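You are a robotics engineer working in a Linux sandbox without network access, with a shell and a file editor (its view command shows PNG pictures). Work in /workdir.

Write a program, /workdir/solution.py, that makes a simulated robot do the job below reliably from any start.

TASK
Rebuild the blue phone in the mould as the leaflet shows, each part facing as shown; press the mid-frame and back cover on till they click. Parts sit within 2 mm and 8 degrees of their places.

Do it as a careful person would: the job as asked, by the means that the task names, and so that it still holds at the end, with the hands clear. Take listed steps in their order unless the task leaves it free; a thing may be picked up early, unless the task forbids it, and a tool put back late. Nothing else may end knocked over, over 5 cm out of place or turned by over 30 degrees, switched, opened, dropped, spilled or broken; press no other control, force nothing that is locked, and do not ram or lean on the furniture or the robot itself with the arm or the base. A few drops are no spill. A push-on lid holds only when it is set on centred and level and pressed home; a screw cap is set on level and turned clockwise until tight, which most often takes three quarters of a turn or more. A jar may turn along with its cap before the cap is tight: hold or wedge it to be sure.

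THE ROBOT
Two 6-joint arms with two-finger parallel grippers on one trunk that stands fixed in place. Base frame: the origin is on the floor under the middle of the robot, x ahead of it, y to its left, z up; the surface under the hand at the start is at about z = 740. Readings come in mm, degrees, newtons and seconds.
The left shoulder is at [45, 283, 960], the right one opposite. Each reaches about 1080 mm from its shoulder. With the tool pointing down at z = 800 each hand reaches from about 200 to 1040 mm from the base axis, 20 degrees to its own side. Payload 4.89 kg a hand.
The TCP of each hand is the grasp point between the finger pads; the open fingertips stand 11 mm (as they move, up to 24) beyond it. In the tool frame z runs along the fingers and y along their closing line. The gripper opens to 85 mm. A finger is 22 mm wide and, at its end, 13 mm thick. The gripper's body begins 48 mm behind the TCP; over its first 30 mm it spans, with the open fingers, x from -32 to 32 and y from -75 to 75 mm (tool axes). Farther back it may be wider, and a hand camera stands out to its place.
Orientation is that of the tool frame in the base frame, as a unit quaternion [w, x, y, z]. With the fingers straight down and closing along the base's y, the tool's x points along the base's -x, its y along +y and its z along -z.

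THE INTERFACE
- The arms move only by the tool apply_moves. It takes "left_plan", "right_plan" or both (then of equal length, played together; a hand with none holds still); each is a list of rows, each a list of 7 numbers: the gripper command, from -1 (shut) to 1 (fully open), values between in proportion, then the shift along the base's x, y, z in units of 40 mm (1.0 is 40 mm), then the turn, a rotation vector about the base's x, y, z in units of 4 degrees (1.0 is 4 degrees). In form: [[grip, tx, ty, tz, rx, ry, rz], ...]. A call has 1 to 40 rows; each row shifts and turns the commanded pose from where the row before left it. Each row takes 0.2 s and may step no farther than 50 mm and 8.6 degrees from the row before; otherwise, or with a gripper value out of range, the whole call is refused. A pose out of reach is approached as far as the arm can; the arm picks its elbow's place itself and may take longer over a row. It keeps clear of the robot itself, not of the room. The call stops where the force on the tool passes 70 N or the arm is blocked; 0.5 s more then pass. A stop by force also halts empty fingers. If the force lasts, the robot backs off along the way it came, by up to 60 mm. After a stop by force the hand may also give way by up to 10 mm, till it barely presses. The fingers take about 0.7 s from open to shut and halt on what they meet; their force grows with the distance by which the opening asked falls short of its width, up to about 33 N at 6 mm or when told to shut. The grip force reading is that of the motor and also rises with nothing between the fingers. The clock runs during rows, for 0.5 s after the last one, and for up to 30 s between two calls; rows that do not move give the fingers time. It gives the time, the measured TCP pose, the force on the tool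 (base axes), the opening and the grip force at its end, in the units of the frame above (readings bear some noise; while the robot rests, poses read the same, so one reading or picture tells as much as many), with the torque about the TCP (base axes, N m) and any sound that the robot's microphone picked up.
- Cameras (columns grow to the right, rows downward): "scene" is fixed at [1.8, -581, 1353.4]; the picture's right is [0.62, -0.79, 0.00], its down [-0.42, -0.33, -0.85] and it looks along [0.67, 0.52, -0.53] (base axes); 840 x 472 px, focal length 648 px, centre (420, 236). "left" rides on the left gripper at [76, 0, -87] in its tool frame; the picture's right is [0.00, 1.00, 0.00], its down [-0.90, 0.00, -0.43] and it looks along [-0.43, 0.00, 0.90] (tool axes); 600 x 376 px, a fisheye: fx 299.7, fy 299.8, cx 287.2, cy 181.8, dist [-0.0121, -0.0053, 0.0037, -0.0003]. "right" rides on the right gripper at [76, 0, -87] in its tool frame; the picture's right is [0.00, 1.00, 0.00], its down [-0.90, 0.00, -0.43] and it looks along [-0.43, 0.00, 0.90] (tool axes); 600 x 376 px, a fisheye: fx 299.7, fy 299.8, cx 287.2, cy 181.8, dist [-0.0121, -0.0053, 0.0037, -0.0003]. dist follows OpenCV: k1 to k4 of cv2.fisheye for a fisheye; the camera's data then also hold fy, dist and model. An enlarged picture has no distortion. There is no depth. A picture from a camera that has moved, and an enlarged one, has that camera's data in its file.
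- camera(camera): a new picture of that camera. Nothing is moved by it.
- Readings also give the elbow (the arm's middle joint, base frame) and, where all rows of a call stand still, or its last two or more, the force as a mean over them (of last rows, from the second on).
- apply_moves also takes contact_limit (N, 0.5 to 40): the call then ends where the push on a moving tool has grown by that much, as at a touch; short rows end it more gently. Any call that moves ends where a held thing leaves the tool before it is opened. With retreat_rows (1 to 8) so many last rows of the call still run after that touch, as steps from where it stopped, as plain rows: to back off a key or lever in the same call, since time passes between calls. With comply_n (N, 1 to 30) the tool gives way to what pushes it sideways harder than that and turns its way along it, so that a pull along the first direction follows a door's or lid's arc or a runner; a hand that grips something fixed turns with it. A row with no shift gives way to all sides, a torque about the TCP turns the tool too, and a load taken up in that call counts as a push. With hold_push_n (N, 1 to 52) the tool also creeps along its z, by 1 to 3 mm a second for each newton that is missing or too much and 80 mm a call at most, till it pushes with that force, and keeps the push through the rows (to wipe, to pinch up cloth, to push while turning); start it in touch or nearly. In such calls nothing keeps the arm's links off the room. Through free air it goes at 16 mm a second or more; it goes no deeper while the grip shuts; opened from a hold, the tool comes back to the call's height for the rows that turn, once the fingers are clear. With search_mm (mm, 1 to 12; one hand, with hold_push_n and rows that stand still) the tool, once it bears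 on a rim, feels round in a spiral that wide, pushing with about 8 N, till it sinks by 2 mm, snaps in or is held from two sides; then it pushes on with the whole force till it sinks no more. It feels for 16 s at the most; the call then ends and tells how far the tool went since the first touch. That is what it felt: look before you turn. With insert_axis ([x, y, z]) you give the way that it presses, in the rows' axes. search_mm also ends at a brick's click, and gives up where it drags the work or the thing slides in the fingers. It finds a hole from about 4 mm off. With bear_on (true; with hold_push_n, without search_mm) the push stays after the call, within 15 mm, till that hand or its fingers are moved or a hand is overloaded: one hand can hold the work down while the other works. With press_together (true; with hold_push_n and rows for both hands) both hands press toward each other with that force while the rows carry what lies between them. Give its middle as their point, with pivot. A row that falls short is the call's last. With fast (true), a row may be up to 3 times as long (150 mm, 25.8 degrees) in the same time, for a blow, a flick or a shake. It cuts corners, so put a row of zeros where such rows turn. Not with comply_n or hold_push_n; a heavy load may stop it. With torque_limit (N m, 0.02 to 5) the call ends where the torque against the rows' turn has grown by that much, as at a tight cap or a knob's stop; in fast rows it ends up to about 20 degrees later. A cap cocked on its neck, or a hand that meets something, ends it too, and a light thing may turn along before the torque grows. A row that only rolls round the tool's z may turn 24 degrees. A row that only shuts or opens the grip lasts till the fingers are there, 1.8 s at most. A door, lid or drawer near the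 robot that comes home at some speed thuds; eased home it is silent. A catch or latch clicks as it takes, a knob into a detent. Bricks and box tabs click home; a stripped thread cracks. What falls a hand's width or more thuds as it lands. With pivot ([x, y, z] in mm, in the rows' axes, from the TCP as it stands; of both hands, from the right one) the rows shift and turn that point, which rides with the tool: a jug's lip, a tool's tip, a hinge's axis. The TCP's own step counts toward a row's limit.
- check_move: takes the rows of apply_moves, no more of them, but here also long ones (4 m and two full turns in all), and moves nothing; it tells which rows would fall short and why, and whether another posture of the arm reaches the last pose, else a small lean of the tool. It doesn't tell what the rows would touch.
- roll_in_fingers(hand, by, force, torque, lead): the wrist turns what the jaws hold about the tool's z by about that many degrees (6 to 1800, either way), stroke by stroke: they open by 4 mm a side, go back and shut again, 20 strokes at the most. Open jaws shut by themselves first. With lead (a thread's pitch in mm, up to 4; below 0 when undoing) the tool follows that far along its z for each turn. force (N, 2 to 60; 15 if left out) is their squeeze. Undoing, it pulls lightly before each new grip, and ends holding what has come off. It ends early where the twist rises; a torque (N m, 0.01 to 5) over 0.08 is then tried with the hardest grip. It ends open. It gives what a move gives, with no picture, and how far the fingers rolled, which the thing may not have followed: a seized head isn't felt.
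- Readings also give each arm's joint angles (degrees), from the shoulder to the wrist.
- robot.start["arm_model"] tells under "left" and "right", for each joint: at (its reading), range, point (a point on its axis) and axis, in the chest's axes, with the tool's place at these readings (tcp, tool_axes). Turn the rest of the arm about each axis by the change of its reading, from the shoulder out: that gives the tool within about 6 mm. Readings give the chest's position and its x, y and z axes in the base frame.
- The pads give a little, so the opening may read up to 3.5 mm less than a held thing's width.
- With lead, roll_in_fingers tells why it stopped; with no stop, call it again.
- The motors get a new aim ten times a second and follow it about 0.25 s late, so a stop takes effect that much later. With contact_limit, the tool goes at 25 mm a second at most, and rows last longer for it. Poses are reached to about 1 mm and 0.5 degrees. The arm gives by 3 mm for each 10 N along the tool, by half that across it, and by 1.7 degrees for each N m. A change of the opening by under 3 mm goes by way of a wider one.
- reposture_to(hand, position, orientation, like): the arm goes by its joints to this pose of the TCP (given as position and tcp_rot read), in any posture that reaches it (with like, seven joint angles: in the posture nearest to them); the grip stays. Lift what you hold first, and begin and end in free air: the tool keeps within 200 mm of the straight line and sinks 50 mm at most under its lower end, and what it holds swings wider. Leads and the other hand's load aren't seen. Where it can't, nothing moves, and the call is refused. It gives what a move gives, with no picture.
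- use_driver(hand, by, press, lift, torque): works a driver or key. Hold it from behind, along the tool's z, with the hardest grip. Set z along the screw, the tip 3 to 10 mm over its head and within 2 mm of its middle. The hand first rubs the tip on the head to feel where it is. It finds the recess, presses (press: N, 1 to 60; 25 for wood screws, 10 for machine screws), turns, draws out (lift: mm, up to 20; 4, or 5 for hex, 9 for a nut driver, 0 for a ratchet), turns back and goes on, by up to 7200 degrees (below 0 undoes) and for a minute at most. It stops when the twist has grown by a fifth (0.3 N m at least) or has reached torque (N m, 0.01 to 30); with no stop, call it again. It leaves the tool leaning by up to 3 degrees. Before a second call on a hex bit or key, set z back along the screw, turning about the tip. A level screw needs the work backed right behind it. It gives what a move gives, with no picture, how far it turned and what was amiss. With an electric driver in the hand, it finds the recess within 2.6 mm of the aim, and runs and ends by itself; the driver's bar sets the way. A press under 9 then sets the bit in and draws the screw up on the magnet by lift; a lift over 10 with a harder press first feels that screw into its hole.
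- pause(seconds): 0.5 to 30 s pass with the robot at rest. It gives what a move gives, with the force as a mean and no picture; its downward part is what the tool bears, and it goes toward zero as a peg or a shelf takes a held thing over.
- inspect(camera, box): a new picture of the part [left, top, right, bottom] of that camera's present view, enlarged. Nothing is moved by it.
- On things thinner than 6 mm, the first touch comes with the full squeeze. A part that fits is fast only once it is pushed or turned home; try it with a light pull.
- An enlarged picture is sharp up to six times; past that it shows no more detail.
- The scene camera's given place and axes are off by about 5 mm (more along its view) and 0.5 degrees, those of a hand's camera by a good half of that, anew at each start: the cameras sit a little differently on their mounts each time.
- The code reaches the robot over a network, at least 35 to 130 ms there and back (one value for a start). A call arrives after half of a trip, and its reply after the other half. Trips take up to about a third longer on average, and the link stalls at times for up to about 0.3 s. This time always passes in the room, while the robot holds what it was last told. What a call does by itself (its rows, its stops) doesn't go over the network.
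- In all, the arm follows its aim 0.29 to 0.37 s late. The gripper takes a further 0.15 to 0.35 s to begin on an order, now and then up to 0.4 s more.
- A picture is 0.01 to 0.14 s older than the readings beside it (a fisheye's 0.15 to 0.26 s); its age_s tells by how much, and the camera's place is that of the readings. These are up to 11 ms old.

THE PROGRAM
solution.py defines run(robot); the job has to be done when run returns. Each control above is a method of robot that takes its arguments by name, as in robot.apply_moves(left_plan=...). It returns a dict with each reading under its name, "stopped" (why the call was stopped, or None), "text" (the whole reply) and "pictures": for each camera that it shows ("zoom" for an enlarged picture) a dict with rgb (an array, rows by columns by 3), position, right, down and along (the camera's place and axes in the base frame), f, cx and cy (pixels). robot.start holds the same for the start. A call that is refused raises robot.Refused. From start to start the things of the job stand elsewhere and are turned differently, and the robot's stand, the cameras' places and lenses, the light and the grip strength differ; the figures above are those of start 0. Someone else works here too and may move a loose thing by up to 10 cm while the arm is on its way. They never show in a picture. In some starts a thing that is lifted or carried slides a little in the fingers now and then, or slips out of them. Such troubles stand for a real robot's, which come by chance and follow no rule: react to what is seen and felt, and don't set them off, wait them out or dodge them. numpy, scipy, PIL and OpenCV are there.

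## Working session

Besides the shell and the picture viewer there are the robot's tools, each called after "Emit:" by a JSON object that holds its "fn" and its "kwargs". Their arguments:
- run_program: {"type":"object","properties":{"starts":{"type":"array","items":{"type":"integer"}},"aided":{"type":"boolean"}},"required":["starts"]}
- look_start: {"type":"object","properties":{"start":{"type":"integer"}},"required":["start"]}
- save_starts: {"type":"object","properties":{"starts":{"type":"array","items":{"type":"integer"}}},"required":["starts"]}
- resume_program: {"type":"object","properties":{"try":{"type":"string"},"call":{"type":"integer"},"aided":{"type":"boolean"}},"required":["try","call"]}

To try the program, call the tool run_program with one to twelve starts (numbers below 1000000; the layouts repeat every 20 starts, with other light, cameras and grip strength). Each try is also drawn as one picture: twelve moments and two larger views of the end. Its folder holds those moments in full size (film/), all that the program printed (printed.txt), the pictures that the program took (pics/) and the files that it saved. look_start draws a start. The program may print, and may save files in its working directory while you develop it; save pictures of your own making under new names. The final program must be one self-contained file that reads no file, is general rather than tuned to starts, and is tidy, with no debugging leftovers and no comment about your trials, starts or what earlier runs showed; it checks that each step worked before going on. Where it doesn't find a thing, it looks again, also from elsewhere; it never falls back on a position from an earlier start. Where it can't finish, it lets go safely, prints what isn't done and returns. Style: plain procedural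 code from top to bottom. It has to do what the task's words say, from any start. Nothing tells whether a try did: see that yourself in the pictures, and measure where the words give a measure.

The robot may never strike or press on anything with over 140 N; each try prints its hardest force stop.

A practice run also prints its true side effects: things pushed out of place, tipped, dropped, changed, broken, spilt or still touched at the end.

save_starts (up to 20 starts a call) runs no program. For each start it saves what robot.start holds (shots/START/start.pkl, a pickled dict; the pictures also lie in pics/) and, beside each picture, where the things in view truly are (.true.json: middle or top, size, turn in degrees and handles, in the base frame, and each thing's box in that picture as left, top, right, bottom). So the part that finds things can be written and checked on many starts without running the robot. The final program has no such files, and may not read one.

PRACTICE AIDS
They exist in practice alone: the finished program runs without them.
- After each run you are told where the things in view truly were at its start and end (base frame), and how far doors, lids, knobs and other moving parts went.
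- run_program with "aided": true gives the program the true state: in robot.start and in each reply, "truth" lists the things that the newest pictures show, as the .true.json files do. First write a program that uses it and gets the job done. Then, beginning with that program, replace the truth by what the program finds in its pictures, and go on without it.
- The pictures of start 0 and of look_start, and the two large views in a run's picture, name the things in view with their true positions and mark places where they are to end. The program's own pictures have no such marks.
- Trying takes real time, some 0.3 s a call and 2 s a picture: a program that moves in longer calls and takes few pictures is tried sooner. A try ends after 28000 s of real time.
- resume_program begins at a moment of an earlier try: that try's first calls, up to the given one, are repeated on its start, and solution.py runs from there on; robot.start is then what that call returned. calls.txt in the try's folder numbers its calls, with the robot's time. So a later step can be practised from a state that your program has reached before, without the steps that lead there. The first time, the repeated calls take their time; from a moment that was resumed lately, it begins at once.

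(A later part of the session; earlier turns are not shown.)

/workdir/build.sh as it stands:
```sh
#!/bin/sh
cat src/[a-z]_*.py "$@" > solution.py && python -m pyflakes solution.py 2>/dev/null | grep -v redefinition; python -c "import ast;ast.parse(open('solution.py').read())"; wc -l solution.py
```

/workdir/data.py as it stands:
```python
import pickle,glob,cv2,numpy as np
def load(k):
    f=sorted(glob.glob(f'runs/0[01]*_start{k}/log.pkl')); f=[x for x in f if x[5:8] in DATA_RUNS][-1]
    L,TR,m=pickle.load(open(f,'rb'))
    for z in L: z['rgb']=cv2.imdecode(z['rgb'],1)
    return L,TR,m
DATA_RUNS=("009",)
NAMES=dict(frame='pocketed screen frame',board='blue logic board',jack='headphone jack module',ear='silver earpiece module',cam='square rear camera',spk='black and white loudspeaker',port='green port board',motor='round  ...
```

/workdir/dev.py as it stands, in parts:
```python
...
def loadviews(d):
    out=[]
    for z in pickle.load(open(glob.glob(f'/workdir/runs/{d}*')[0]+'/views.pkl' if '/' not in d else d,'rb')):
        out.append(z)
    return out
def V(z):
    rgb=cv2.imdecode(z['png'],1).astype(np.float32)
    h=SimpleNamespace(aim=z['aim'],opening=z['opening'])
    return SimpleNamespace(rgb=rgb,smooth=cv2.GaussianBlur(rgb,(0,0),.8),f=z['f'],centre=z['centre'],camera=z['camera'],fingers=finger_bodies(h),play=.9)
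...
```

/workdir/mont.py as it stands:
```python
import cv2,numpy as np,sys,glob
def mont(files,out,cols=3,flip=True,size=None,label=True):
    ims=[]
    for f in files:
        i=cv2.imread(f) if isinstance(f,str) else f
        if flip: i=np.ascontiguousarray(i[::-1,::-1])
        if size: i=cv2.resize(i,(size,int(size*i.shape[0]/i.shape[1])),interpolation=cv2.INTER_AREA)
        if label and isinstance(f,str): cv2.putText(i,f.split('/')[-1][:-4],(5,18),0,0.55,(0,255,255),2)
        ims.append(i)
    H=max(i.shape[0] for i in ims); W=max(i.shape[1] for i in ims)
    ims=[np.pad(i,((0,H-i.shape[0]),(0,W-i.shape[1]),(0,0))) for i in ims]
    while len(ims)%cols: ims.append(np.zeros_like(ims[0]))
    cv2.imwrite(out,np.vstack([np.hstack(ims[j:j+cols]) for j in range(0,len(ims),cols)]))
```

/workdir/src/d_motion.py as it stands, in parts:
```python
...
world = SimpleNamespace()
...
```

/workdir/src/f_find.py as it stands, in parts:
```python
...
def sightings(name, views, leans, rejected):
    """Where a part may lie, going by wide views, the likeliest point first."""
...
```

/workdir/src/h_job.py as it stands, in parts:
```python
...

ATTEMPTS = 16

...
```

```bash
cd /workdir && grep -E "choose_grasp|pick|find|END|lay_down|hover|appro|touch s" runs/032_start30/log.txt | cut -c1-200
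```

```text
[91] find motor [588.12 -41.05 741.8 ] yaw 82.0 tilt 179.4 ([588.0, -41.0, 742.0], -29.0, 180) cpu 9
[91] choose_grasp right motor ('width 9.5 pitch 150.0 slide -10.3 rise 2.0 bite 2.2 length 2.5 grounded 1.0 cramp 0.0 leaflet 0.0 flush 0.0 cost 35.8', 'INDIRECT', 'wrist 57 lean 30')
[93] touch short 0.0
[94]     hover v 2 motor s0.81 c0.55 [ 1.27 -1.23  0.16  0.09  0.04  0.35] ([588.0, -41.0, 742.0], -29.0, 180)
[95] touch short 0.0
[96] touch short 2.2
[96] approach True
[99] pick motor (np.False_, array([  -9.33,   -0.04,    3.7 ,    0.  , -150.  ,    0.  ])) 6.48597876984627 9.6 12.1
[101] touch short 4.0
[101] lay_down motor [-85.71  75.01  17.19] True
[107] find motor [614.59   2.7  744.76] yaw 123.2 tilt 0.0 ([615.0, 3.0, 745.0], -164.0, 0) cpu 19
[107] choose_grasp right motor ('width 9.5 pitch 150.0 slide -8.6 rise 3.0 bite 2.0 length 4.1 grounded 1.0 cramp 0.0 leaflet 0.0 flush 0.0 cost 35.3', 'INDIRECT', 'wrist 6 lean 30')
[109] touch short 0.0
[110]     hover v 6 motor s0.72 c-0.24 [ 0.81 -2.01  0.07  0.04 -0.04 -0.04] ([615.0, 3.0, 745.0], -164.0, 0)
[111] touch short 0.0
[112] touch short 1.9
[112] approach True
[115] pick motor (False, array([  -7.71,    0.03,    3.06, -110.4 , -110.4 ,   29.58])) 6.485978769846099 9.4 6.7
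[117] touch short 4.2
[117] lay_down motor [-109.98   51.15   17.31] True
[123] find motor [623.13  11.5  744.76] yaw -77.5 tilt 0.0 ([625.0, 11.0, 745.0], 55.0, 0) cpu 31
[123] choose_grasp right motor ('width 9.5 pitch 150.0 slide -8.6 rise 3.0 bite 2.0 length 4.1 grounded 1.0 cramp 0.0 leaflet 0.0 flush 0.0 cost 35.4', 'INDIRECT', 'wrist -15 lean 30')
[125] touch short 0.0
[126]     hover v 10 motor s0.73 c-0.27 [ 0.25  0.6   0.24 -0.29 -0.06 -0.48] ([625.0, 11.0, 745.0], 55.0, 0)
[127] touch short 0.0
[128] touch short 4.2
[128] approach True
[131]    stop pick g stopped in row 3 (right hand): the held thing left the tool; the commanded pose is now the measured one [-0.1, -0.6, 0.1]
[131] pick motor (False, array([  -7.64,    0.26,    0.72,  110.4 , -110.4 ,  -29.58])) 6.4859787698460565 6.5 0.1
[137] find motor [625.13  12.77 744.76] yaw -162.7 tilt 0.0 ([625.0, 13.0, 745.0], 57.0, 0) cpu 40
[137] choose_grasp right motor ('width 9.5 pitch 150.0 slide -8.6 rise 3.0 bite 2.0 length 4.1 grounded 1.0 cramp 0.0 leaflet 0.0 flush 0.0 cost 35.4', 'INDIRECT', 'wrist -10 lean 30')
[139] touch short 0.0
[140]     hover v 14 motor s0.77 c-0.23 [ 2.04 -0.87  0.17  0.08  0.09 -0.39] ([625.0, 13.0, 745.0], 57.0, 0)
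[141] touch short 0.0
[142] touch short 2.4
[142] approach True
[145] pick motor (False, array([  -7.7 ,   -0.  ,    2.54,   -0.  , -150.  ,   -0.  ])) 6.485978769846071 9.8 7.4
[147] touch short 4.3
[147] lay_down motor [-85.78  75.02  17.41] True
[153] find motor [614.6    7.09 747.82] yaw -93.8 tilt 88.8 ([614.0, 8.0, 748.0], -2.0, 90) cpu 59
[153] choose_grasp right motor ('width 9.5 pitch 90.0 slide 8.8 rise 0.0 bite 4.0 length 0.0 grounded 1.0 cramp 0.0 leaflet 0.0 flush 0.0 cost 13.5', 'INDIRECT', 'wrist 61 lean 2')
[155] touch short 0.0
[156]     hover v 18 motor s0.72 c0.56 [ 0.19  0.42 -0.11 -0.18  0.24 -0.01] ([614.0, 8.0, 748.0], -2.0, 90)
[157] touch short 0.0
[158] touch short 2.5
[158] approach True
[161] pick motor (False, array([  10.43,   -0.02,    4.73, -100.84,  -41.77,  100.84])) 6.485978769846042 10.1 7.0
[163] touch short 3.6
[163] lay_down motor [-117.95   67.     16.74] True
[169] find motor [611.19  11.92 744.76] yaw 40.9 tilt 0.0 ([612.0, 12.0, 745.0], 55.0, 0) cpu 67
[169] choose_grasp right motor ('width 9.5 pitch 150.0 slide -8.6 rise 3.0 bite 2.0 length 4.1 grounded 1.0 cramp 0.0 leaflet 0.0 flush 0.0 cost 35.4', 'INDIRECT', 'wrist 13 lean 30')
[171] touch short 0.0
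[172]     hover v 22 motor s0.78 c-0.23 [-1.69  1.63  0.11 -0.2  -0.06  0.28] ([612.0, 12.0, 745.0], 55.0, 0)
[173] touch short 0.0
[174] touch short 1.4
[174] approach True
[177] pick motor (False, array([ -7.7 ,  -0.01,   3.56, 173.87,  -0.  , -46.59])) 6.485978769846099 9.5 7.2
[179] touch short 3.3
[179] lay_down motor [-133.45   74.98   16.4 ] True
[185] find motor [615.92   4.03 744.76] yaw -44.7 tilt 0.0 ([616.0, 5.0, 745.0], 104.0, 0) cpu 75
[185] choose_grasp right motor ('width 9.5 pitch 150.0 slide -8.6 rise 3.0 bite 2.0 length 4.1 grounded 1.0 cramp 0.0 leaflet 0.0 flush 0.0 cost 35.4', 'INDIRECT', 'wrist 18 lean 30')
[187] touch short 0.0
[188]     hover v 26 motor s0.73 c-0.22 [ 0.52  0.48 -0.02 -0.08  0.08 -0.08] ([616.0, 5.0, 745.0], 104.0, 0)
[189] touch short 0.0
[190] touch short 2.4
[190] approach True
[195]    stop pick g stopped in row 3 (right hand): the held thing left the tool; the commanded pose is now the measured one [0.3, 0.0, -0.5]
[195] pick motor (np.False_, array([  -7.69,    0.  ,    2.27,  110.4 , -110.4 ,  -29.58])) 0.08597876984609876 0.0 16.2
[201] find motor [617.56   5.17 744.76] yaw 16.0 tilt 0.0 ([618.0, 6.0, 745.0], 104.0, 0) cpu 84
[201] choose_grasp right motor ('width 9.5 pitch 150.0 slide -8.6 rise 3.0 bite 2.0 length 4.1 grounded 1.0 cramp 0.0 leaflet 0.0 flush 0.0 cost 35.4', 'INDIRECT', 'wrist -11 lean 30')
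[203] touch short 0.0
[204]     hover v 30 motor s0.76 c-0.27 [-0.38 -0.32 -0.06 -0.2  -0.01 -0.24] ([618.0, 6.0, 745.0], 104.0, 0)
[205] touch short 0.0
[206] touch short 2.3
[206] approach True
[209]    stop pick g stopped in row 3 (right hand): the held thing left the tool; the commanded pose is now the measured one [-0.6, -0.3, -0.3]
[209] pick motor (np.False_, array([ -7.64,   0.  ,   2.59, 173.87,  -0.  , -46.59])) 6.485978769846042 7.0 0.0
[215] find motor [618.66   7.58 744.76] yaw -167.4 tilt 0.0 ([619.0, 8.0, 745.0], 117.0, 0) cpu 94
[215] choose_grasp right motor ('width 9.5 pitch 150.0 slide -8.6 rise 3.0 bite 2.0 length 4.1 grounded 1.0 cramp 0.0 leaflet 0.0 flush 0.0 cost 35.4', 'INDIRECT', 'wrist -14 lean 30')
[217] touch short 0.0
[218]     hover v 34 motor s0.74 c-0.26 [ 3.5  -0.53  0.47  0.12  0.36  0.23] ([619.0, 8.0, 745.0], 117.0, 0)
[219] touch short 0.0
[220] touch short 0.0
[220] approach True
[223] pick motor (False, array([  -7.91,   -0.25,    4.5 ,    0.03, -150.02,   -0.01])) 6.485978769846042 9.6 4.9
[225] touch short 3.9
[225] lay_down motor [-87.23  75.24  17.01] True
[231] find motor [615.53  16.97 744.76] yaw 157.6 tilt 0.0 ([615.0, 17.0, 745.0], -5.0, 0) cpu 105
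[231] choose_grasp right motor ('width 9.5 pitch 150.0 slide -8.6 rise 3.0 bite 2.0 length 4.1 grounded 1.0 cramp 0.0 leaflet 0.0 flush 0.0 cost 35.3', 'INDIRECT', 'wrist -5 lean 30')
[233] touch short 0.0
[234]     hover v 38 motor s0.74 c-0.25 [ 1.82  0.19 -0.11  0.12  0.01 -0.07] ([615.0, 17.0, 745.0], -5.0, 0)
[235] touch short 0.0
[236] touch short 2.3
[236] approach True
[239]    stop pick g stopped in row 3 (right hand): the held thing left the tool; the commanded pose is now the measured one [0.0, 0.2, 0.6]
[239] pick motor (False, array([  -7.7 ,   -0.  ,    2.53,  -57.99, -140.  ,   15.54])) 6.485978769846099 5.2 0.0
[245] find motor [621.38  21.7  744.76] yaw 76.8 tilt 0.0 ([621.0, 23.0, 745.0], 32.0, 0) cpu 114
[245] choose_grasp right motor ('width 9.5 pitch 150.0 slide -8.6 rise 3.0 bite 2.0 length 4.1 grounded 1.0 cramp 0.0 leaflet 0.0 flush 0.0 cost 35.3', 'INDIRECT', 'wrist 4 lean 30')
[247] touch short 0.0
[248]     hover v 42 motor s0.76 c-0.25 [-0.7  -0.73  0.05  0.16 -0.08  0.22] ([621.0, 23.0, 745.0], 32.0, 0)
[249] touch short 0.0
[250] touch short 2.1
[250] approach True
[253] pick motor (False, array([  -7.7 ,    0.01,    2.85, -151.23,  -62.64,   40.52])) 6.485978769846099 9.7 6.3
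[255] touch short 3.8
[255] lay_down motor [-127.05   58.03   16.9 ] True
[261] find motor [614.32   9.14 747.82] yaw 138.2 tilt 88.5 ([615.0, 11.0, 748.0], -137.0, 90) cpu 134
[261] choose_grasp right motor ('width 9.5 pitch 90.0 slide 8.8 rise 1.5 bite 1.9 length 0.0 grounded 1.0 cramp 0.0 leaflet 0.0 flush 0.0 cost 18.3', 'INDIRECT', 'wrist -73 lean 8')
[263] touch short 0.0
[264]     hover v 46 motor s0.76 c0.39 [ 0.52 -0.39 -0.1   0.11 -0.19 -0.66] ([615.0, 11.0, 748.0], -137.0, 90)
[265] touch short 0.0
[266] touch short 2.9
[266] approach True
[269] pick motor (False, array([ 10.54,  -0.08,   2.88,  90.73, -52.38, -90.73])) 6.5255795421674065 9.9 7.6
[271] touch short 1.3
[271] lay_down motor [-121.06   68.54   15.19] True
[277] find motor [613.52  11.82 744.76] yaw -70.8 tilt 0.0 ([613.0, 12.0, 745.0], -43.0, 0) cpu 143
[277] END ([613.0, 12.0, 745.0], -43.0, 0)
```

```bash
cd /workdir && sed -i 's/^ATTEMPTS = 16/ATTEMPTS = 20/' src/h_job.py && awk 'length>120{print FILENAME": "FNR}' src/*.py; ./build.sh tail_dev.py
```

```text
1549 solution.py
```

Emit:
{"fn": "run_program", "kwargs": {"starts": [26,30,33,34,35,36,37,38,39], "aided": true}}

```text
start 26: the program ran to its end; ended at 1017 s after 441 calls; force stops 0; side effects: none; picture: runs/033_start26/film.png
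truly, at the start (base frame, mm): pocketed screen frame middle [698.0, -17.0, 748.0], turned -177.0 degrees; blue logic board middle [580.0, -76.0, 744.0], turned -24.0 degrees; headphone jack module middle [463.0, -293.0, 742.0], turned 47.0 degrees; silver earpiece module middle [591.0, -196.0, 745.0], turned 81.0 degrees; square rear camera middle [679.0, -213.0, 746.0], turned -116.0 degrees; black and white loudspeaker middle [458.0, -57.0, 742.0], turned 5.0 degrees; green port board middle [690.0, -308.0, 742.0], turned -29.0 degrees; round vibration motor middle [592.0, -141.0, 745.0], turned 52.0 degrees; yellow-banded battery middle [712.0, 87.0, 752.0], turned 74.0 degrees; small mid-frame middle [482.0, 214.0, 749.0], turned 10.0 degrees; blue back cover middle [481.0, 102.0, 750.0], turned -93.0 degrees; label middle [471.0, -440.0, 815.0], turned -90.0 degrees; label feeder middle [511.0, -440.0, 777.0], turned -90.0 degrees; leaflet middle [862.0, -69.0, 873.0], turned -92.0 degrees; mailer left inner wall middle [445.0, -568.0, 741.0], turned to 0.0 degrees (shut 90.0, open 0.0); orange narrow plug middle [527.0, 418.0, 743.0], turned -90.0 degrees
truly, at the end (base frame, mm): pocketed screen frame middle [590.0, 0.0, 759.0], turned -90.0 degrees; blue logic board middle [618.0, 0.0, 761.0], turned -90.0 degrees; headphone jack module middle [640.0, 20.0, 761.0], turned -91.0 degrees; silver earpiece module middle [642.0, 0.0, 761.0], turned 92.0 degrees; square rear camera middle [640.0, -19.0, 762.0], turned -90.0 degrees; black and white loudspeaker middle [543.0, 17.0, 761.0], turned 90.0 degrees; green port board middle [542.0, -2.0, 761.0], turned -90.0 degrees; round vibration motor middle [539.0, -20.0, 761.0], turned 16.0 degrees; yellow-banded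 battery middle [578.0, 0.0, 761.0], turned -90.0 degrees; small mid-frame middle [590.0, 0.0, 762.0], turned -90.0 degrees; blue back cover middle [590.0, 0.0, 763.0], turned -90.0 degrees; label middle [471.0, -440.0, 815.0], turned -90.0 degrees; mailer left wall top middle [445.0, -600.0, 741.0], turned to 0.0 degrees (shut 90.0, open 0.0); mailer left inner wall middle [445.0, -568.0, 741.0], turned to 0.0 degrees (shut 90.0, open 0.0); mailer left outer wall middle [445.0, -632.0, 741.0], turned to -0.0 degrees (shut 90.0, open 0.0); white narrow plug middle [527.0, 548.0, 743.0], turned -90.0 degrees
truly, parts that move: mailer left inner wall turns from 90 (shut) to 0 (open) degrees: 0 at the start, 0 to 0 on the way, 0 at the end; mailer left wall top turns from 90 (shut) to 0 (open) degrees: 0 at the start, 0 to 0 on the way, 0 at the end; mailer left outer wall turns from 90 (shut) to 0 (open) degrees: -0 at the start, -0 to -0 on the way, -0 at the end; mailer left back ear turns from 90 (shut) to 0 (open) degrees: 0 at the start, 0 to 0 on the way, 0 at the end
The phone is rebuilt.
calls 441 views 168 cpu 276

start 30: the program ran to its end; ended at 1145 s after 495 calls; force stops 0; side effects: none; picture: runs/033_start30/film.png
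truly, at the start (base frame, mm): pocketed screen frame middle [503.0, -38.0, 750.0], turned 90.0 degrees; blue logic board middle [672.0, -117.0, 742.0], turned -32.0 degrees; headphone jack module middle [459.0, -154.0, 742.0], turned 65.0 degrees; silver earpiece module middle [668.0, -60.0, 742.0], turned -57.0 degrees; square rear camera middle [524.0, -161.0, 743.0], turned 44.0 degrees; black and white loudspeaker middle [680.0, -209.0, 742.0], turned -16.0 degrees; green port board middle [558.0, 44.0, 745.0], turned 72.0 degrees; round vibration motor middle [588.0, -41.0, 742.0], turned -29.0 degrees; yellow-banded battery middle [401.0, 131.0, 748.0], turned -19.0 degrees; small mid-frame middle [520.0, 175.0, 745.0], turned 89.0 degrees; blue back cover middle [662.0, 114.0, 752.0], turned -166.0 degrees; orange narrow plug middle [477.0, 318.0, 743.0], turned -90.0 degrees; orange wide plug middle [477.0, 382.0, 744.0], turned -90.0 degrees; leaflet middle [831.0, -160.0, 873.0], turned -91.0 degrees; white narrow plug middle [477.0, 448.0, 743.0], turned -90.0 degrees; orange test lead middle [371.0, 350.0, 742.0]
truly, at the end (base frame, mm): pocketed screen frame middle [540.0, -100.0, 759.0], turned -90.0 degrees; blue logic board middle [568.0, -100.0, 761.0], turned -90.0 degrees; headphone jack module middle [590.0, -80.0, 761.0], turned -89.0 degrees; silver earpiece module middle [592.0, -100.0, 761.0], turned 90.0 degrees; square rear camera middle [590.0, -119.0, 762.0], turned -90.0 degrees; black and white loudspeaker middle [493.0, -83.0, 761.0], turned 89.0 degrees; green port board middle [493.0, -103.0, 761.0], turned -90.0 degrees; round vibration motor middle [489.0, -120.0, 761.0], turned 150.0 degrees; yellow-banded battery middle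 [528.0, -101.0, 761.0], turned -90.0 degrees; small mid-frame middle [540.0, -100.0, 762.0], turned -90.0 degrees; blue back cover middle [540.0, -100.0, 763.0], turned -90.0 degrees; label middle [421.0, -540.0, 815.0], turned -90.0 degrees; label feeder middle [461.0, -540.0, 777.0], turned -90.0 degrees; mailer left inner wall middle [395.0, -668.0, 741.0], turned to 0.0 degrees (shut 90.0, open 0.0); mailer left wall top middle [395.0, -700.0, 741.0], turned to 0.0 degrees (shut 90.0, open 0.0); mailer left outer wall middle [395.0, -732.0, 741.0], turned to -0.0 degrees (shut 90.0, open 0.0)
truly, parts that move: mailer left inner wall turns from 90 (shut) to 0 (open) degrees: 0 at the start, 0 to 0 on the way, 0 at the end; mailer left wall top turns from 90 (shut) to 0 (open) degrees: 0 at the start, 0 to 0 on the way, 0 at the end; mailer left outer wall turns from 90 (shut) to 0 (open) degrees: -0 at the start, -0 to -0 on the way, -0 at the end; mailer left back ear turns from 90 (shut) to 0 (open) degrees: 0 at the start, 0 to 0 on the way, 0 at the end
The phone is rebuilt.
calls 495 views 190 cpu 344

start 33: the program did not end by itself; ended at 299 s after 84 calls; force stops 0; side effects: none; picture: runs/033_start33/film.png
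truly, at the start (base frame, mm): pocketed screen frame middle [369.0, -158.0, 745.0], turned -6.0 degrees; blue logic board middle [391.0, 56.0, 751.0], turned -129.0 degrees; headphone jack module middle [440.0, -241.0, 745.0], turned 5.0 degrees; silver earpiece module middle [444.0, 17.0, 742.0], turned 48.0 degrees; square rear camera middle [466.0, -82.0, 752.0], turned -133.0 degrees; black and white loudspeaker middle [532.0, -259.0, 745.0], turned -94.0 degrees; green port board middle [358.0, -339.0, 742.0], turned -99.0 degrees; round vibration motor middle [568.0, -315.0, 745.0], turned 0.0 degrees; yellow-banded battery middle [345.0, 167.0, 748.0], turned -132.0 degrees; small mid-frame middle [454.0, 236.0, 749.0], turned -174.0 degrees; blue back cover middle [578.0, 188.0, 750.0], turned -94.0 degrees; leaflet middle [775.0, -59.0, 873.0], turned -88.0 degrees; orange narrow plug middle [427.0, 368.0, 743.0], turned -90.0 degrees; label feeder middle [411.0, -490.0, 777.0], turned -90.0 degrees; label middle [371.0, -490.0, 815.0], turned -90.0 degrees; orange wide plug middle [427.0, 432.0, 744.0], turned -90.0 degrees
truly, at the end (base frame, mm): pocketed screen frame middle [369.0, -158.0, 745.0], turned -6.0 degrees; blue logic board middle [391.0, 56.0, 751.0], turned -129.0 degrees; headphone jack module middle [440.0, -241.0, 745.0], turned 5.0 degrees; silver earpiece module middle [444.0, 17.0, 742.0], turned 48.0 degrees; square rear camera middle [466.0, -82.0, 752.0], turned -133.0 degrees; black and white loudspeaker middle [532.0, -259.0, 745.0], turned -94.0 degrees; green port board middle [358.0, -339.0, 742.0], turned -99.0 degrees; round vibration motor middle [568.0, -315.0, 745.0], turned 0.0 degrees; yellow-banded battery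 middle [345.0, 167.0, 748.0], turned -132.0 degrees; small mid-frame middle [454.0, 236.0, 749.0], turned -174.0 degrees; blue back cover middle [578.0, 188.0, 750.0], turned -94.0 degrees; leaflet middle [775.0, -59.0, 873.0], turned -88.0 degrees; white narrow plug middle [427.0, 498.0, 743.0], turned -90.0 degrees; orange wide plug middle [427.0, 432.0, 744.0], turned -90.0 degrees; orange narrow plug middle [427.0, 368.0, 743.0], turned -90.0 degrees; wiring chart middle [773.0, 590.0, 873.0], turned -90.0 degrees
truly, parts that move: mailer left back ear turns from 90 (shut) to 0 (open) degrees: 0 at the start, 0 to 0 on the way, 0 at the end; mailer left inner wall turns from 90 (shut) to 0 (open) degrees: 0 at the start, 0 to 0 on the way, 0 at the end; mailer left wall top turns from 90 (shut) to 0 (open) degrees: 0 at the start, 0 to 0 on the way, 0 at the end

start 34: the program ran to its end; ended at 1043 s after 491 calls; force stops 0; side effects: none; picture: runs/033_start34/film.png
truly, at the start (base frame, mm): pocketed screen frame middle [374.0, 16.0, 749.0], turned -46.0 degrees; blue logic board middle [423.0, -332.0, 742.0], turned 25.0 degrees; headphone jack module middle [598.0, -288.0, 745.0], turned -38.0 degrees; silver earpiece module middle [558.0, -106.0, 742.0], turned 173.0 degrees; square rear camera middle [472.0, -201.0, 746.0], turned -8.0 degrees; black and white loudspeaker middle [627.0, -57.0, 742.0], turned 179.0 degrees; green port board middle [358.0, -61.0, 742.0], turned -99.0 degrees; round vibration motor middle [606.0, -90.0, 742.0], turned -57.0 degrees; yellow-banded battery middle [510.0, -129.0, 748.0], turned -54.0 degrees; small mid-frame middle [418.0, 246.0, 745.0], turned -69.0 degrees; blue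 back cover middle [571.0, 99.0, 751.0], turned -80.0 degrees; leaflet middle [776.0, 0.0, 873.0], turned -91.0 degrees; label feeder middle [411.0, -490.0, 777.0], turned -90.0 degrees; label middle [371.0, -490.0, 815.0], turned -90.0 degrees
truly, at the end (base frame, mm): pocketed screen frame middle [490.0, -50.0, 759.0], turned -90.0 degrees; blue logic board middle [518.0, -50.0, 761.0], turned -90.0 degrees; headphone jack module middle [540.0, -30.0, 761.0], turned -89.0 degrees; silver earpiece module middle [541.0, -50.0, 761.0], turned 90.0 degrees; square rear camera middle [540.0, -69.0, 762.0], turned -90.0 degrees; black and white loudspeaker middle [443.0, -33.0, 761.0], turned -90.0 degrees; green port board middle [442.0, -52.0, 761.0], turned -90.0 degrees; yellow-banded battery middle [478.0, -50.0, 761.0], turned -90.0 degrees; small mid-frame middle [490.0, -50.0, 762.0], turned -90.0 degrees; blue back cover middle [490.0, -50.0, 763.0], turned -90.0 degrees; label middle [371.0, -490.0, 815.0], turned -90.0 degrees; label feeder middle [411.0, -490.0, 777.0], turned -90.0 degrees; mailer left back ear middle [429.0, -690.0, 741.0], turned to 0.0 degrees (shut 90.0, open 0.0); white narrow plug middle [427.0, 498.0, 743.0], turned -90.0 degrees; mailer left inner wall middle [345.0, -618.0, 741.0], turned to 0.0 degrees (shut 90.0, open 0.0); mailer left wall top middle [345.0, -650.0, 741.0], turned to 0.0 degrees (shut 90.0, open 0.0)
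truly, parts that move: mailer left back ear turns from 90 (shut) to 0 (open) degrees: 0 at the start, 0 to 0 on the way, 0 at the end; mailer left inner wall turns from 90 (shut) to 0 (open) degrees: 0 at the start, 0 to 0 on the way, 0 at the end; mailer left wall top turns from 90 (shut) to 0 (open) degrees: 0 at the start, 0 to 0 on the way, 0 at the end; mailer left lid wing turns from 90 (shut) to 0 (open) degrees: 0 at the start, 0 to 0 on the way, 0 at the end
The phone is rebuilt.
calls 491 views 193 cpu 267

start 35: the program ran to its end; ended at 1138 s after 471 calls; force stops 0; side effects: none; picture: runs/033_start35/film.png
truly, at the start (base frame, mm): pocketed screen frame middle [515.0, 55.0, 754.0], turned 155.0 degrees; blue logic board middle [574.0, -342.0, 742.0], turned 147.0 degrees; headphone jack module middle [575.0, 172.0, 745.0], turned 99.0 degrees; silver earpiece module middle [649.0, -333.0, 742.0], turned 3.0 degrees; square rear camera middle [576.0, -148.0, 746.0], turned 68.0 degrees; black and white loudspeaker middle [526.0, -117.0, 742.0], turned -83.0 degrees; green port board middle [541.0, -259.0, 745.0], turned 35.0 degrees; round vibration motor middle [684.0, -236.0, 742.0], turned 85.0 degrees; yellow-banded battery middle [437.0, 202.0, 751.0], turned 111.0 degrees; small mid-frame middle [423.0, -128.0, 748.0], turned -57.0 degrees; blue back cover middle [656.0, 34.0, 752.0], turned 144.0 degrees; wiring chart middle [824.0, 590.0, 873.0], turned -90.0 degrees; orange narrow plug middle [477.0, 368.0, 743.0], turned -90.0 degrees; orange wide plug middle [477.0, 432.0, 744.0], turned -90.0 degrees; white narrow plug middle [477.0, 498.0, 743.0], turned -90.0 degrees; label middle [421.0, -490.0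, 815.0], turned -90.0 degrees
truly, at the end (base frame, mm): pocketed screen frame middle [540.0, -50.0, 759.0], turned -90.0 degrees; blue logic board middle [568.0, -50.0, 761.0], turned -90.0 degrees; headphone jack module middle [589.0, -30.0, 761.0], turned -90.0 degrees; silver earpiece module middle [591.0, -50.0, 761.0], turned 90.0 degrees; square rear camera middle [589.0, -69.0, 762.0], turned -90.0 degrees; black and white loudspeaker middle [492.0, -33.0, 761.0], turned -90.0 degrees; green port board middle [492.0, -52.0, 761.0], turned -90.0 degrees; round vibration motor middle [489.0, -70.0, 761.0], turned 107.0 degrees; yellow-banded battery middle [527.0, -50.0, 761.0], turned -90.0 degrees; small mid-frame middle [540.0, -50.0, 762.0], turned -90.0 degrees; blue back cover middle [540.0, -50.0, 763.0], turned -90.0 degrees; label middle [421.0, -490.0, 815.0], turned -90.0 degrees; label feeder middle [461.0, -490.0, 777.0], turned -90.0 degrees; mailer left inner wall middle [395.0, -618.0, 741.0], turned to 0.0 degrees (shut 90.0, open 0.0); mailer left wall top middle [395.0, -650.0, 741.0], turned to 0.0 degrees (shut 90.0, open 0.0); mailer left back ear middle [479.0, -690.0, 741.0], turned to 0.0 degrees (shut 90.0, open 0.0)
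truly, parts that move: mailer left inner wall turns from 90 (shut) to 0 (open) degrees: 0 at the start, 0 to 0 on the way, 0 at the end; mailer left wall top turns from 90 (shut) to 0 (open) degrees: 0 at the start, 0 to 0 on the way, 0 at the end; mailer left back ear turns from 90 (shut) to 0 (open) degrees: 0 at the start, 0 to 0 on the way, 0 at the end
The phone is rebuilt.
calls 471 views 169 cpu 298

start 36: the program ran to its end; ended at 937 s after 415 calls; force stops 0; side effects: none; picture: runs/033_start36/film.png
truly, at the start (base frame, mm): pocketed screen frame middle [381.0, 26.0, 750.0], turned -34.0 degrees; blue logic board middle [581.0, -94.0, 748.0], turned -114.0 degrees; headphone jack module middle [529.0, -212.0, 745.0], turned 105.0 degrees; silver earpiece module middle [637.0, -165.0, 742.0], turned 0.0 degrees; square rear camera middle [562.0, -339.0, 743.0], turned 178.0 degrees; black and white loudspeaker middle [486.0, -4.0, 751.0], turned -141.0 degrees; green port board middle [629.0, 0.0, 742.0], turned 30.0 degrees; round vibration motor middle [637.0, -118.0, 742.0], turned 109.0 degrees; yellow-banded battery middle [567.0, 132.0, 750.0], turned 140.0 degrees; small mid-frame middle [450.0, 237.0, 745.0], turned 65.0 degrees; blue back cover middle [415.0, -159.0, 750.0], turned 29.0 degrees; label middle [371.0, -490.0, 815.0], turned -90.0 degrees; leaflet middle [768.0, -103.0, 873.0], turned -87.0 degrees; label feeder middle [411.0, -490.0, 777.0], turned -90.0 degrees; orange narrow plug middle [427.0, 368.0, 743.0], turned -90.0 degrees; orange wide plug middle [427.0, 432.0, 744.0], turned -90.0 degrees
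truly, at the end (base frame, mm): pocketed screen frame middle [490.0, -50.0, 759.0], turned -90.0 degrees; blue logic board middle [518.0, -49.0, 761.0], turned -90.0 degrees; headphone jack module middle [540.0, -30.0, 761.0], turned -90.0 degrees; silver earpiece module middle [541.0, -50.0, 761.0], turned 90.0 degrees; square rear camera middle [540.0, -69.0, 762.0], turned -89.0 degrees; black and white loudspeaker middle [443.0, -32.0, 761.0], turned -90.0 degrees; green port board middle [443.0, -52.0, 761.0], turned -91.0 degrees; round vibration motor middle [440.0, -69.0, 761.0], turned 117.0 degrees; yellow-banded battery middle [478.0, -49.0, 761.0], turned -90.0 degrees; small mid-frame middle [490.0, -50.0, 762.0], turned -90.0 degrees; blue back cover middle [490.0, -50.0, 763.0], turned -90.0 degrees; label middle [371.0, -490.0, 815.0], turned -90.0 degrees; label feeder middle [411.0, -490.0, 777.0], turned -90.0 degrees; white narrow plug middle [427.0, 498.0, 743.0], turned -90.0 degrees; mailer left back ear middle [429.0, -690.0, 741.0], turned to 0.0 degrees (shut 90.0, open 0.0); mailer left inner wall middle [345.0, -618.0, 741.0], turned to 0.0 degrees (shut 90.0, open 0.0)
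truly, parts that move: mailer left back ear turns from 90 (shut) to 0 (open) degrees: 0 at the start, 0 to 0 on the way, 0 at the end; mailer left inner wall turns from 90 (shut) to 0 (open) degrees: 0 at the start, 0 to 0 on the way, 0 at the end; mailer left wall top turns from 90 (shut) to 0 (open) degrees: 0 at the start, 0 to 0 on the way, 0 at the end
The phone is rebuilt.
calls 415 views 155 cpu 266

start 37: the program ran to its end; ended at 992 s after 442 calls; force stops 0; side effects: none; picture: runs/033_start37/film.png
truly, at the start (base frame, mm): pocketed screen frame middle [607.0, -108.0, 748.0], turned -34.0 degrees; blue logic board middle [610.0, -249.0, 744.0], turned 4.0 degrees; headphone jack module middle [640.0, -333.0, 742.0], turned 27.0 degrees; silver earpiece module middle [620.0, -33.0, 742.0], turned 110.0 degrees; square rear camera middle [430.0, -320.0, 746.0], turned 33.0 degrees; black and white loudspeaker middle [459.0, -134.0, 751.0], turned 60.0 degrees; green port board middle [346.0, -246.0, 742.0], turned 101.0 degrees; round vibration motor middle [439.0, -248.0, 745.0], turned 144.0 degrees; yellow-banded battery middle [377.0, -3.0, 752.0], turned -133.0 degrees; small mid-frame middle [491.0, 140.0, 750.0], turned 175.0 degrees; blue back cover middle [571.0, 22.0, 755.0], turned -90.0 degrees; label middle [371.0, -540.0, 815.0], turned -90.0 degrees; label feeder middle [411.0, -540.0, 777.0], turned -90.0 degrees; leaflet middle [782.0, -79.0, 873.0], turned -90.0 degrees; orange narrow plug middle [427.0, 318.0, 743.0], turned -90.0 degrees
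truly, at the end (base frame, mm): pocketed screen frame middle [490.0, -100.0, 759.0], turned -90.0 degrees; blue logic board middle [518.0, -100.0, 761.0], turned -90.0 degrees; headphone jack module middle [539.0, -80.0, 761.0], turned -89.0 degrees; silver earpiece module middle [541.0, -100.0, 761.0], turned -89.0 degrees; square rear camera middle [540.0, -119.0, 762.0], turned -90.0 degrees; black and white loudspeaker middle [442.0, -83.0, 761.0], turned 89.0 degrees; green port board middle [442.0, -102.0, 761.0], turned -90.0 degrees; round vibration motor middle [439.0, -120.0, 761.0], turned -119.0 degrees; yellow-banded battery middle [477.0, -100.0, 761.0], turned -90.0 degrees; small mid-frame middle [490.0, -100.0, 762.0], turned -90.0 degrees; blue back cover middle [490.0, -100.0, 763.0], turned -90.0 degrees; label middle [371.0, -540.0, 815.0], turned -90.0 degrees; label feeder middle [411.0, -540.0, 777.0], turned -90.0 degrees; mailer left inner wall middle [345.0, -668.0, 741.0], turned to 0.0 degrees (shut 90.0, open 0.0); mailer left back ear middle [429.0, -740.0, 741.0], turned to 0.0 degrees (shut 90.0, open 0.0); white narrow plug middle [427.0, 448.0, 743.0], turned -90.0 degrees
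truly, parts that move: mailer left inner wall turns from 90 (shut) to 0 (open) degrees: 0 at the start, 0 to 0 on the way, 0 at the end; mailer left back ear turns from 90 (shut) to 0 (open) degrees: 0 at the start, 0 to 0 on the way, 0 at the end; mailer left wall top turns from 90 (shut) to 0 (open) degrees: 0 at the start, 0 to 0 on the way, 0 at the end; mailer left lid wing turns from 90 (shut) to 0 (open) degrees: 0 at the start, 0 to 0 on the way, 0 at the end
The phone is rebuilt.
calls 442 views 170 cpu 275

start 38: the program ran to its end; ended at 978 s after 428 calls; force stops 0; side effects: none; picture: runs/033_start38/film.png
truly, at the start (base frame, mm): pocketed screen frame middle [370.0, 86.0, 751.0], turned -131.0 degrees; blue logic board middle [506.0, -141.0, 745.0], turned 123.0 degrees; headphone jack module middle [498.0, -295.0, 742.0], turned -144.0 degrees; silver earpiece module middle [474.0, 110.0, 745.0], turned 158.0 degrees; square rear camera middle [642.0, 39.0, 743.0], turned 11.0 degrees; black and white loudspeaker middle [370.0, -104.0, 742.0], turned -37.0 degrees; green port board middle [617.0, -110.0, 742.0], turned -158.0 degrees; round vibration motor middle [404.0, -134.0, 745.0], turned 53.0 degrees; yellow-banded battery middle [551.0, 315.0, 742.0], turned 63.0 degrees; small mid-frame middle [394.0, 305.0, 743.0], turned -95.0 degrees; blue back cover middle [582.0, 171.0, 752.0], turned 146.0 degrees; label middle [371.0, -440.0, 815.0], turned -90.0 degrees; label feeder middle [411.0, -440.0, 777.0], turned -90.0 degrees; orange narrow plug middle [427.0, 418.0, 743.0], turned -90.0 degrees; leaflet middle [786.0, -48.0, 873.0], turned -86.0 degrees; orange wide plug middle [427.0, 482.0, 744.0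], turned -90.0 degrees
truly, at the end (base frame, mm): pocketed screen frame middle [490.0, 0.0, 759.0], turned -90.0 degrees; blue logic board middle [518.0, 0.0, 761.0], turned -90.0 degrees; headphone jack module middle [540.0, 20.0, 761.0], turned -90.0 degrees; silver earpiece module middle [542.0, 0.0, 761.0], turned 89.0 degrees; square rear camera middle [540.0, -19.0, 762.0], turned -90.0 degrees; black and white loudspeaker middle [443.0, 17.0, 761.0], turned -90.0 degrees; green port board middle [442.0, -3.0, 761.0], turned -90.0 degrees; round vibration motor middle [440.0, -20.0, 761.0], turned 69.0 degrees; yellow-banded battery middle [478.0, 0.0, 761.0], turned -89.0 degrees; small mid-frame middle [490.0, 0.0, 762.0], turned -90.0 degrees; blue back cover middle [490.0, 0.0, 763.0], turned -90.0 degrees; label middle [371.0, -440.0, 815.0], turned -90.0 degrees; mailer left back ear middle [429.0, -640.0, 741.0], turned to 0.0 degrees (shut 90.0, open 0.0); white narrow plug middle [427.0, 548.0, 743.0], turned -90.0 degrees; label feeder middle [411.0, -440.0, 777.0], turned -90.0 degrees; mailer left lid wing middle [515.0, -652.0, 741.0], turned to 0.0 degrees (shut 90.0, open 0.0)
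truly, parts that move: mailer left back ear turns from 90 (shut) to 0 (open) degrees: 0 at the start, 0 to 0 on the way, 0 at the end; mailer left lid wing turns from 90 (shut) to 0 (open) degrees: 0 at the start, 0 to 0 on the way, 0 at the end; mailer left wall top turns from 90 (shut) to 0 (open) degrees: 0 at the start, 0 to 0 on the way, 0 at the end; mailer left inner wall turns from 90 (shut) to 0 (open) degrees: 0 at the start, 0 to 0 on the way, 0 at the end
The phone is rebuilt.
calls 428 views 167 cpu 272

start 39: the program ran to its end; ended at 1090 s after 468 calls; force stops 0; side effects: none; picture: runs/033_start39/film.png
truly, at the start (base frame, mm): pocketed screen frame middle [608.0, -1.0, 743.0], turned 176.0 degrees; blue logic board middle [338.0, 30.0, 742.0], turned 95.0 degrees; headphone jack module middle [454.0, 103.0, 749.0], turned -90.0 degrees; silver earpiece module middle [421.0, -1.0, 751.0], turned 99.0 degrees; square rear camera middle [514.0, -177.0, 746.0], turned 78.0 degrees; black and white loudspeaker middle [591.0, -139.0, 745.0], turned 161.0 degrees; green port board middle [365.0, 6.0, 742.0], turned 176.0 degrees; round vibration motor middle [686.0, -250.0, 742.0], turned -125.0 degrees; yellow-banded battery middle [631.0, 171.0, 749.0], turned -179.0 degrees; small mid-frame middle [484.0, 236.0, 748.0], turned -8.0 degrees; blue back cover middle [399.0, -159.0, 747.0], turned -132.0 degrees; label middle [371.0, -440.0, 815.0], turned -90.0 degrees; label feeder middle [411.0, -440.0, 777.0], turned -90.0 degrees; leaflet middle [786.0, 8.0, 873.0], turned -91.0 degrees; orange narrow plug middle [427.0, 418.0, 743.0], turned -90.0 degrees; orange wide plug middle [427.0, 482.0, 744.0], turned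 -90.0 degrees
truly, at the end (base frame, mm): pocketed screen frame middle [490.0, 0.0, 759.0], turned -90.0 degrees; blue logic board middle [518.0, 1.0, 761.0], turned -90.0 degrees; headphone jack module middle [540.0, 21.0, 761.0], turned -90.0 degrees; silver earpiece module middle [542.0, 0.0, 761.0], turned -89.0 degrees; square rear camera middle [540.0, -18.0, 762.0], turned -90.0 degrees; black and white loudspeaker middle [443.0, 17.0, 761.0], turned -90.0 degrees; green port board middle [443.0, -2.0, 761.0], turned -91.0 degrees; round vibration motor middle [440.0, -19.0, 761.0], turned -99.0 degrees; yellow-banded battery middle [478.0, 0.0, 761.0], turned -90.0 degrees; small mid-frame middle [490.0, 0.0, 762.0], turned -90.0 degrees; blue back cover middle [490.0, 0.0, 763.0], turned -90.0 degrees; label middle [371.0, -440.0, 815.0], turned -90.0 degrees; white narrow plug middle [427.0, 548.0, 743.0], turned -90.0 degrees; mailer left back ear middle [429.0, -640.0, 741.0], turned to 0.0 degrees (shut 90.0, open 0.0); label feeder middle [411.0, -440.0, 777.0], turned -90.0 degrees; mailer left lid wing middle [515.0, -652.0, 741.0], turned to 0.0 degrees (shut 90.0, open 0.0)
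truly, parts that move: mailer left back ear turns from 90 (shut) to 0 (open) degrees: 0 at the start, 0 to 0 on the way, 0 at the end; mailer left lid wing turns from 90 (shut) to 0 (open) degrees: 0 at the start, 0 to 0 on the way, 0 at the end; mailer left wall top turns from 90 (shut) to 0 (open) degrees: 0 at the start, 0 to 0 on the way, 0 at the end
The phone is rebuilt.
calls 468 views 176 cpu 342
```

```bash
cd /workdir; python summ.py 033; cat runs/033_start33/printed.txt; ls runs/033_start33; tail -n 12 runs/033_start33/log.txt | cut -c1-200; tail -n 5 runs/033_start33/calls.txt | cut -c1-250
```

```text
033_start26 | scree(aside) SLIP@92 ~scr ~scr | scree(aside) | scree DRAG@150 | scree 4 | logic 2 | camer 8 | earpi 2 | jack 2 | motor c 6 | port 5 | speak BRING0@329 | speak c 5 | batte 7 | mid-f 3 snap | back 2 snap => The phone is rebuilt. calls 441 views 168 cpu 276

033_start30 ~mot ~mot ~mot | scree(aside) | scree DRAG@129 ~scr ~scr | scree c 6 | logic c 4 | camer ind unk | camer c 4 | earpi 3 | jack ind DRAG@256 | jack 4 | motor ind unk | motor c 8 | port 4 ?[port board] ?[port board] | port nudge DRAG@365 ?[camera] | speak c 8 | batte 2 | mid-f 3 snap | back 13 snap => The phone is rebuilt. calls 495 views 190 cpu 344

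033_start33 ~mot ~mot =>  

033_start34 ~bac ~bac | batte(aside) | scree 4 | logic 8 | camer APPR@178 MISS@179 | camer 4 | earpi 7 ?[camera] | jack 12 | motor 4 | port c 4 | speak c 8 ?[camera] | batte SLIP@369 BRING0@369 | batte SLIP@385 BRING0@385 ~bat ~bat | batte 4 | mid-f 5 snap | back SLIP@458 unk | back 3 snap => The phone is rebuilt. calls 491 views 193 cpu 267

033_start35 | scree(aside) SLIP@94 unk | scree(aside) | back(aside) | mid-f(aside) | scree 2 | logic 4 | camer 3 | earpi 3 | jack 4 | motor 3 | port 3 | speak 3 | batte SLIP@363 BRING2@365 | batte nudge DRAG@375 | mid-f SLIP@389 BRING0@389 ~mid ~mid | mid-f 2 snap | back NOGRASP DRAG@432 | back ind DRAG@443 | back 2 snap => The phone is rebuilt. calls 471 views 169 cpu 298

033_start36 | speak(aside) | back(aside) | logic(aside) | scree 3 | logic c 2 | camer APPR@200 MISS@201 ~cam ~cam | camer 3 | earpi 2 | jack 2 | motor c 4 | port c 4 | speak 3 | batte 7 | mid-f 2 snap | back 2 snap => The phone is rebuilt. calls 415 views 155 cpu 266

033_start37 ~bac ~bac | speak(aside) unk | scree(aside) | scree 3 | logic 2 | camer SLIP@187 BRING0@187 ~cam ~cam | camer 5 ?[camera] | earpi 3 ?[camera] | jack 3 ?[camera] | motor 3 ?[camera] | port 7 ?[camera] | speak 3 | batte 4 | mid-f 3 snap | back APPR@409 MISS@410 ~bac ~bac | back 4 snap => The phone is rebuilt. calls 442 views 170 cpu 275

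033_start38 | scree(aside) | scree NOGRASP DRAG@128 | scree 3 | logic 4 | camer 2 | earpi APPR@198 MISS@199 ~ear ~ear | earpi 5 | jack 13 | motor c 5 | port c 3 | speak c 6 | batte c 7 | mid-f 3 snap | back 2 snap => The phone is rebuilt. calls 428 views 167 cpu 272

033_start39 ~jac ~jac ~jac ~jac | earpi(aside) DRAG@103 | earpi(aside) | scree ind DRAG@152 | scree 3 | logic 2 | camer 4 | earpi 3 | jack ind unk | jack 2 ?[jack] ?[jack] | jack nudge DRAG@288 | motor 5 | port APPR@321 MISS@322 ~por ~por | port c c 11 | speak 2 | batte 7 | mid-f 2 snap | back 3 snap => The phone is rebuilt. calls 468 views 176 cpu 342

calls.txt
film
film.png
log.txt
pics
printed.txt
solution.py
[68] sightings camera [40] [[467.0, -81.0, 745.0], [441.0, 16.0, 748.0], [682.0, 77.0, 744.0]]
[72]   recognise v 31 camera s0.91 c0.73 [465.23 -82.29 750.77] yaw -132.9 tilt 0.3 ([466.0, -82.0, 752.0], -133.0, 0)
[72] find camera [465.27 -82.29 751.88] yaw -133.0 tilt 0.0 ([466.0, -82.0, 752.0], -133.0, 0) cpu 94
[72] sightings earpiece [40] [[445.0, 16.0, 735.0], [550.0, -34.0, 745.0], [489.0, 213.0, 744.0]]
[76]   recognise v 33 earpiece s0.84 c0.92 [444.26  16.9  738.66] yaw 48.0 tilt 0.9 ([444.0, 17.0, 742.0], 48.0, 0)
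[76] find earpiece [444.28  16.68 741.76] yaw 48.0 tilt 0.0 ([444.0, 17.0, 742.0], 48.0, 0) cpu 112
[76] sightings jack [40] [[439.0, -242.0, 742.0], [547.0, -22.0, 746.0], [438.0, -22.0, 750.0]]
[80]   recognise v 35 jack s0.77 c0.71 [ 439.95 -242.8   744.56] yaw 5.3 tilt 0.7 ([440.0, -241.0, 745.0], 5.0, 0)
[80] find jack [ 439.95 -242.8   745.12] yaw 5.5 tilt 0.0 ([440.0, -241.0, 745.0], 5.0, 0) cpu 130
[80] sightings motor [40] [[565.0, -51.0, 744.0]]
[84]   recognise v 37 motor s0.37 c0.21 [569.21 -46.09 746.68] yaw 70.6 tilt 94.4 ([568.0, -315.0, 745.0], 0.0, 90)
[84]   recognise v 37 motor s0.10 c-0.18 [555.97 -57.92 747.31] yaw 119.4 tilt 64.5 ([568.0, -315.0, 745.0], 0.0, 90)
80 266.6 s inspect
81 294.8 s apply_moves
82 294.9 s inspect
83 298.9 s apply_moves
84 299.0 s inspect
```

```bash
cd /workdir && dmesg 2>/dev/null | tail -n 5; cat /sys/fs/cgroup/memory.events /sys/fs/cgroup/memory.max /sys/fs/cgroup/memory.peak 2>/dev/null; free -m; ls runs/*start13/views.pkl; cat > t33.py <<'E'
from dev import *
import resource,tracemalloc
L=loadviews('030_start30'); name='motor'
z=L[37]; world.mould=z['mould']; world.parts=z['parts']; world.placed=z['placed']
S=[(L[i]['point'],V(L[i])) for i in range(9,17)]
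print(resource.getrusage(resource.RUSAGE_SELF).ru_maxrss/1024)
tracemalloc.start()
for leans in ([40],[180]):
    t=time.process_time(); print(sightings(name,S,leans,[])); print(time.process_time()-t,tracemalloc.get_traced_memory()[1]/1e6,resource.getrusage(resource.RUSAGE_SELF).ru_maxrss/1024)
E
python t33.py
```

```text
               total        used        free      shared  buff/cache   available
Mem:            3987         383        3195          13         657        3603
Swap:              0           0           0
runs/016_start13/views.pkl
runs/018_start13/views.pkl
runs/022_start13/views.pkl
176.2890625
[array([613.41, -99.93, 743.81])]
33.015303200999995 148.459479 372.6328125
[array([590.56, -41.5 , 734.19]), array([ 673.15, -133.58,  747.17]), array([613.41, -99.93, 743.81])]
55.231079527 497.669321 804.19140625
```

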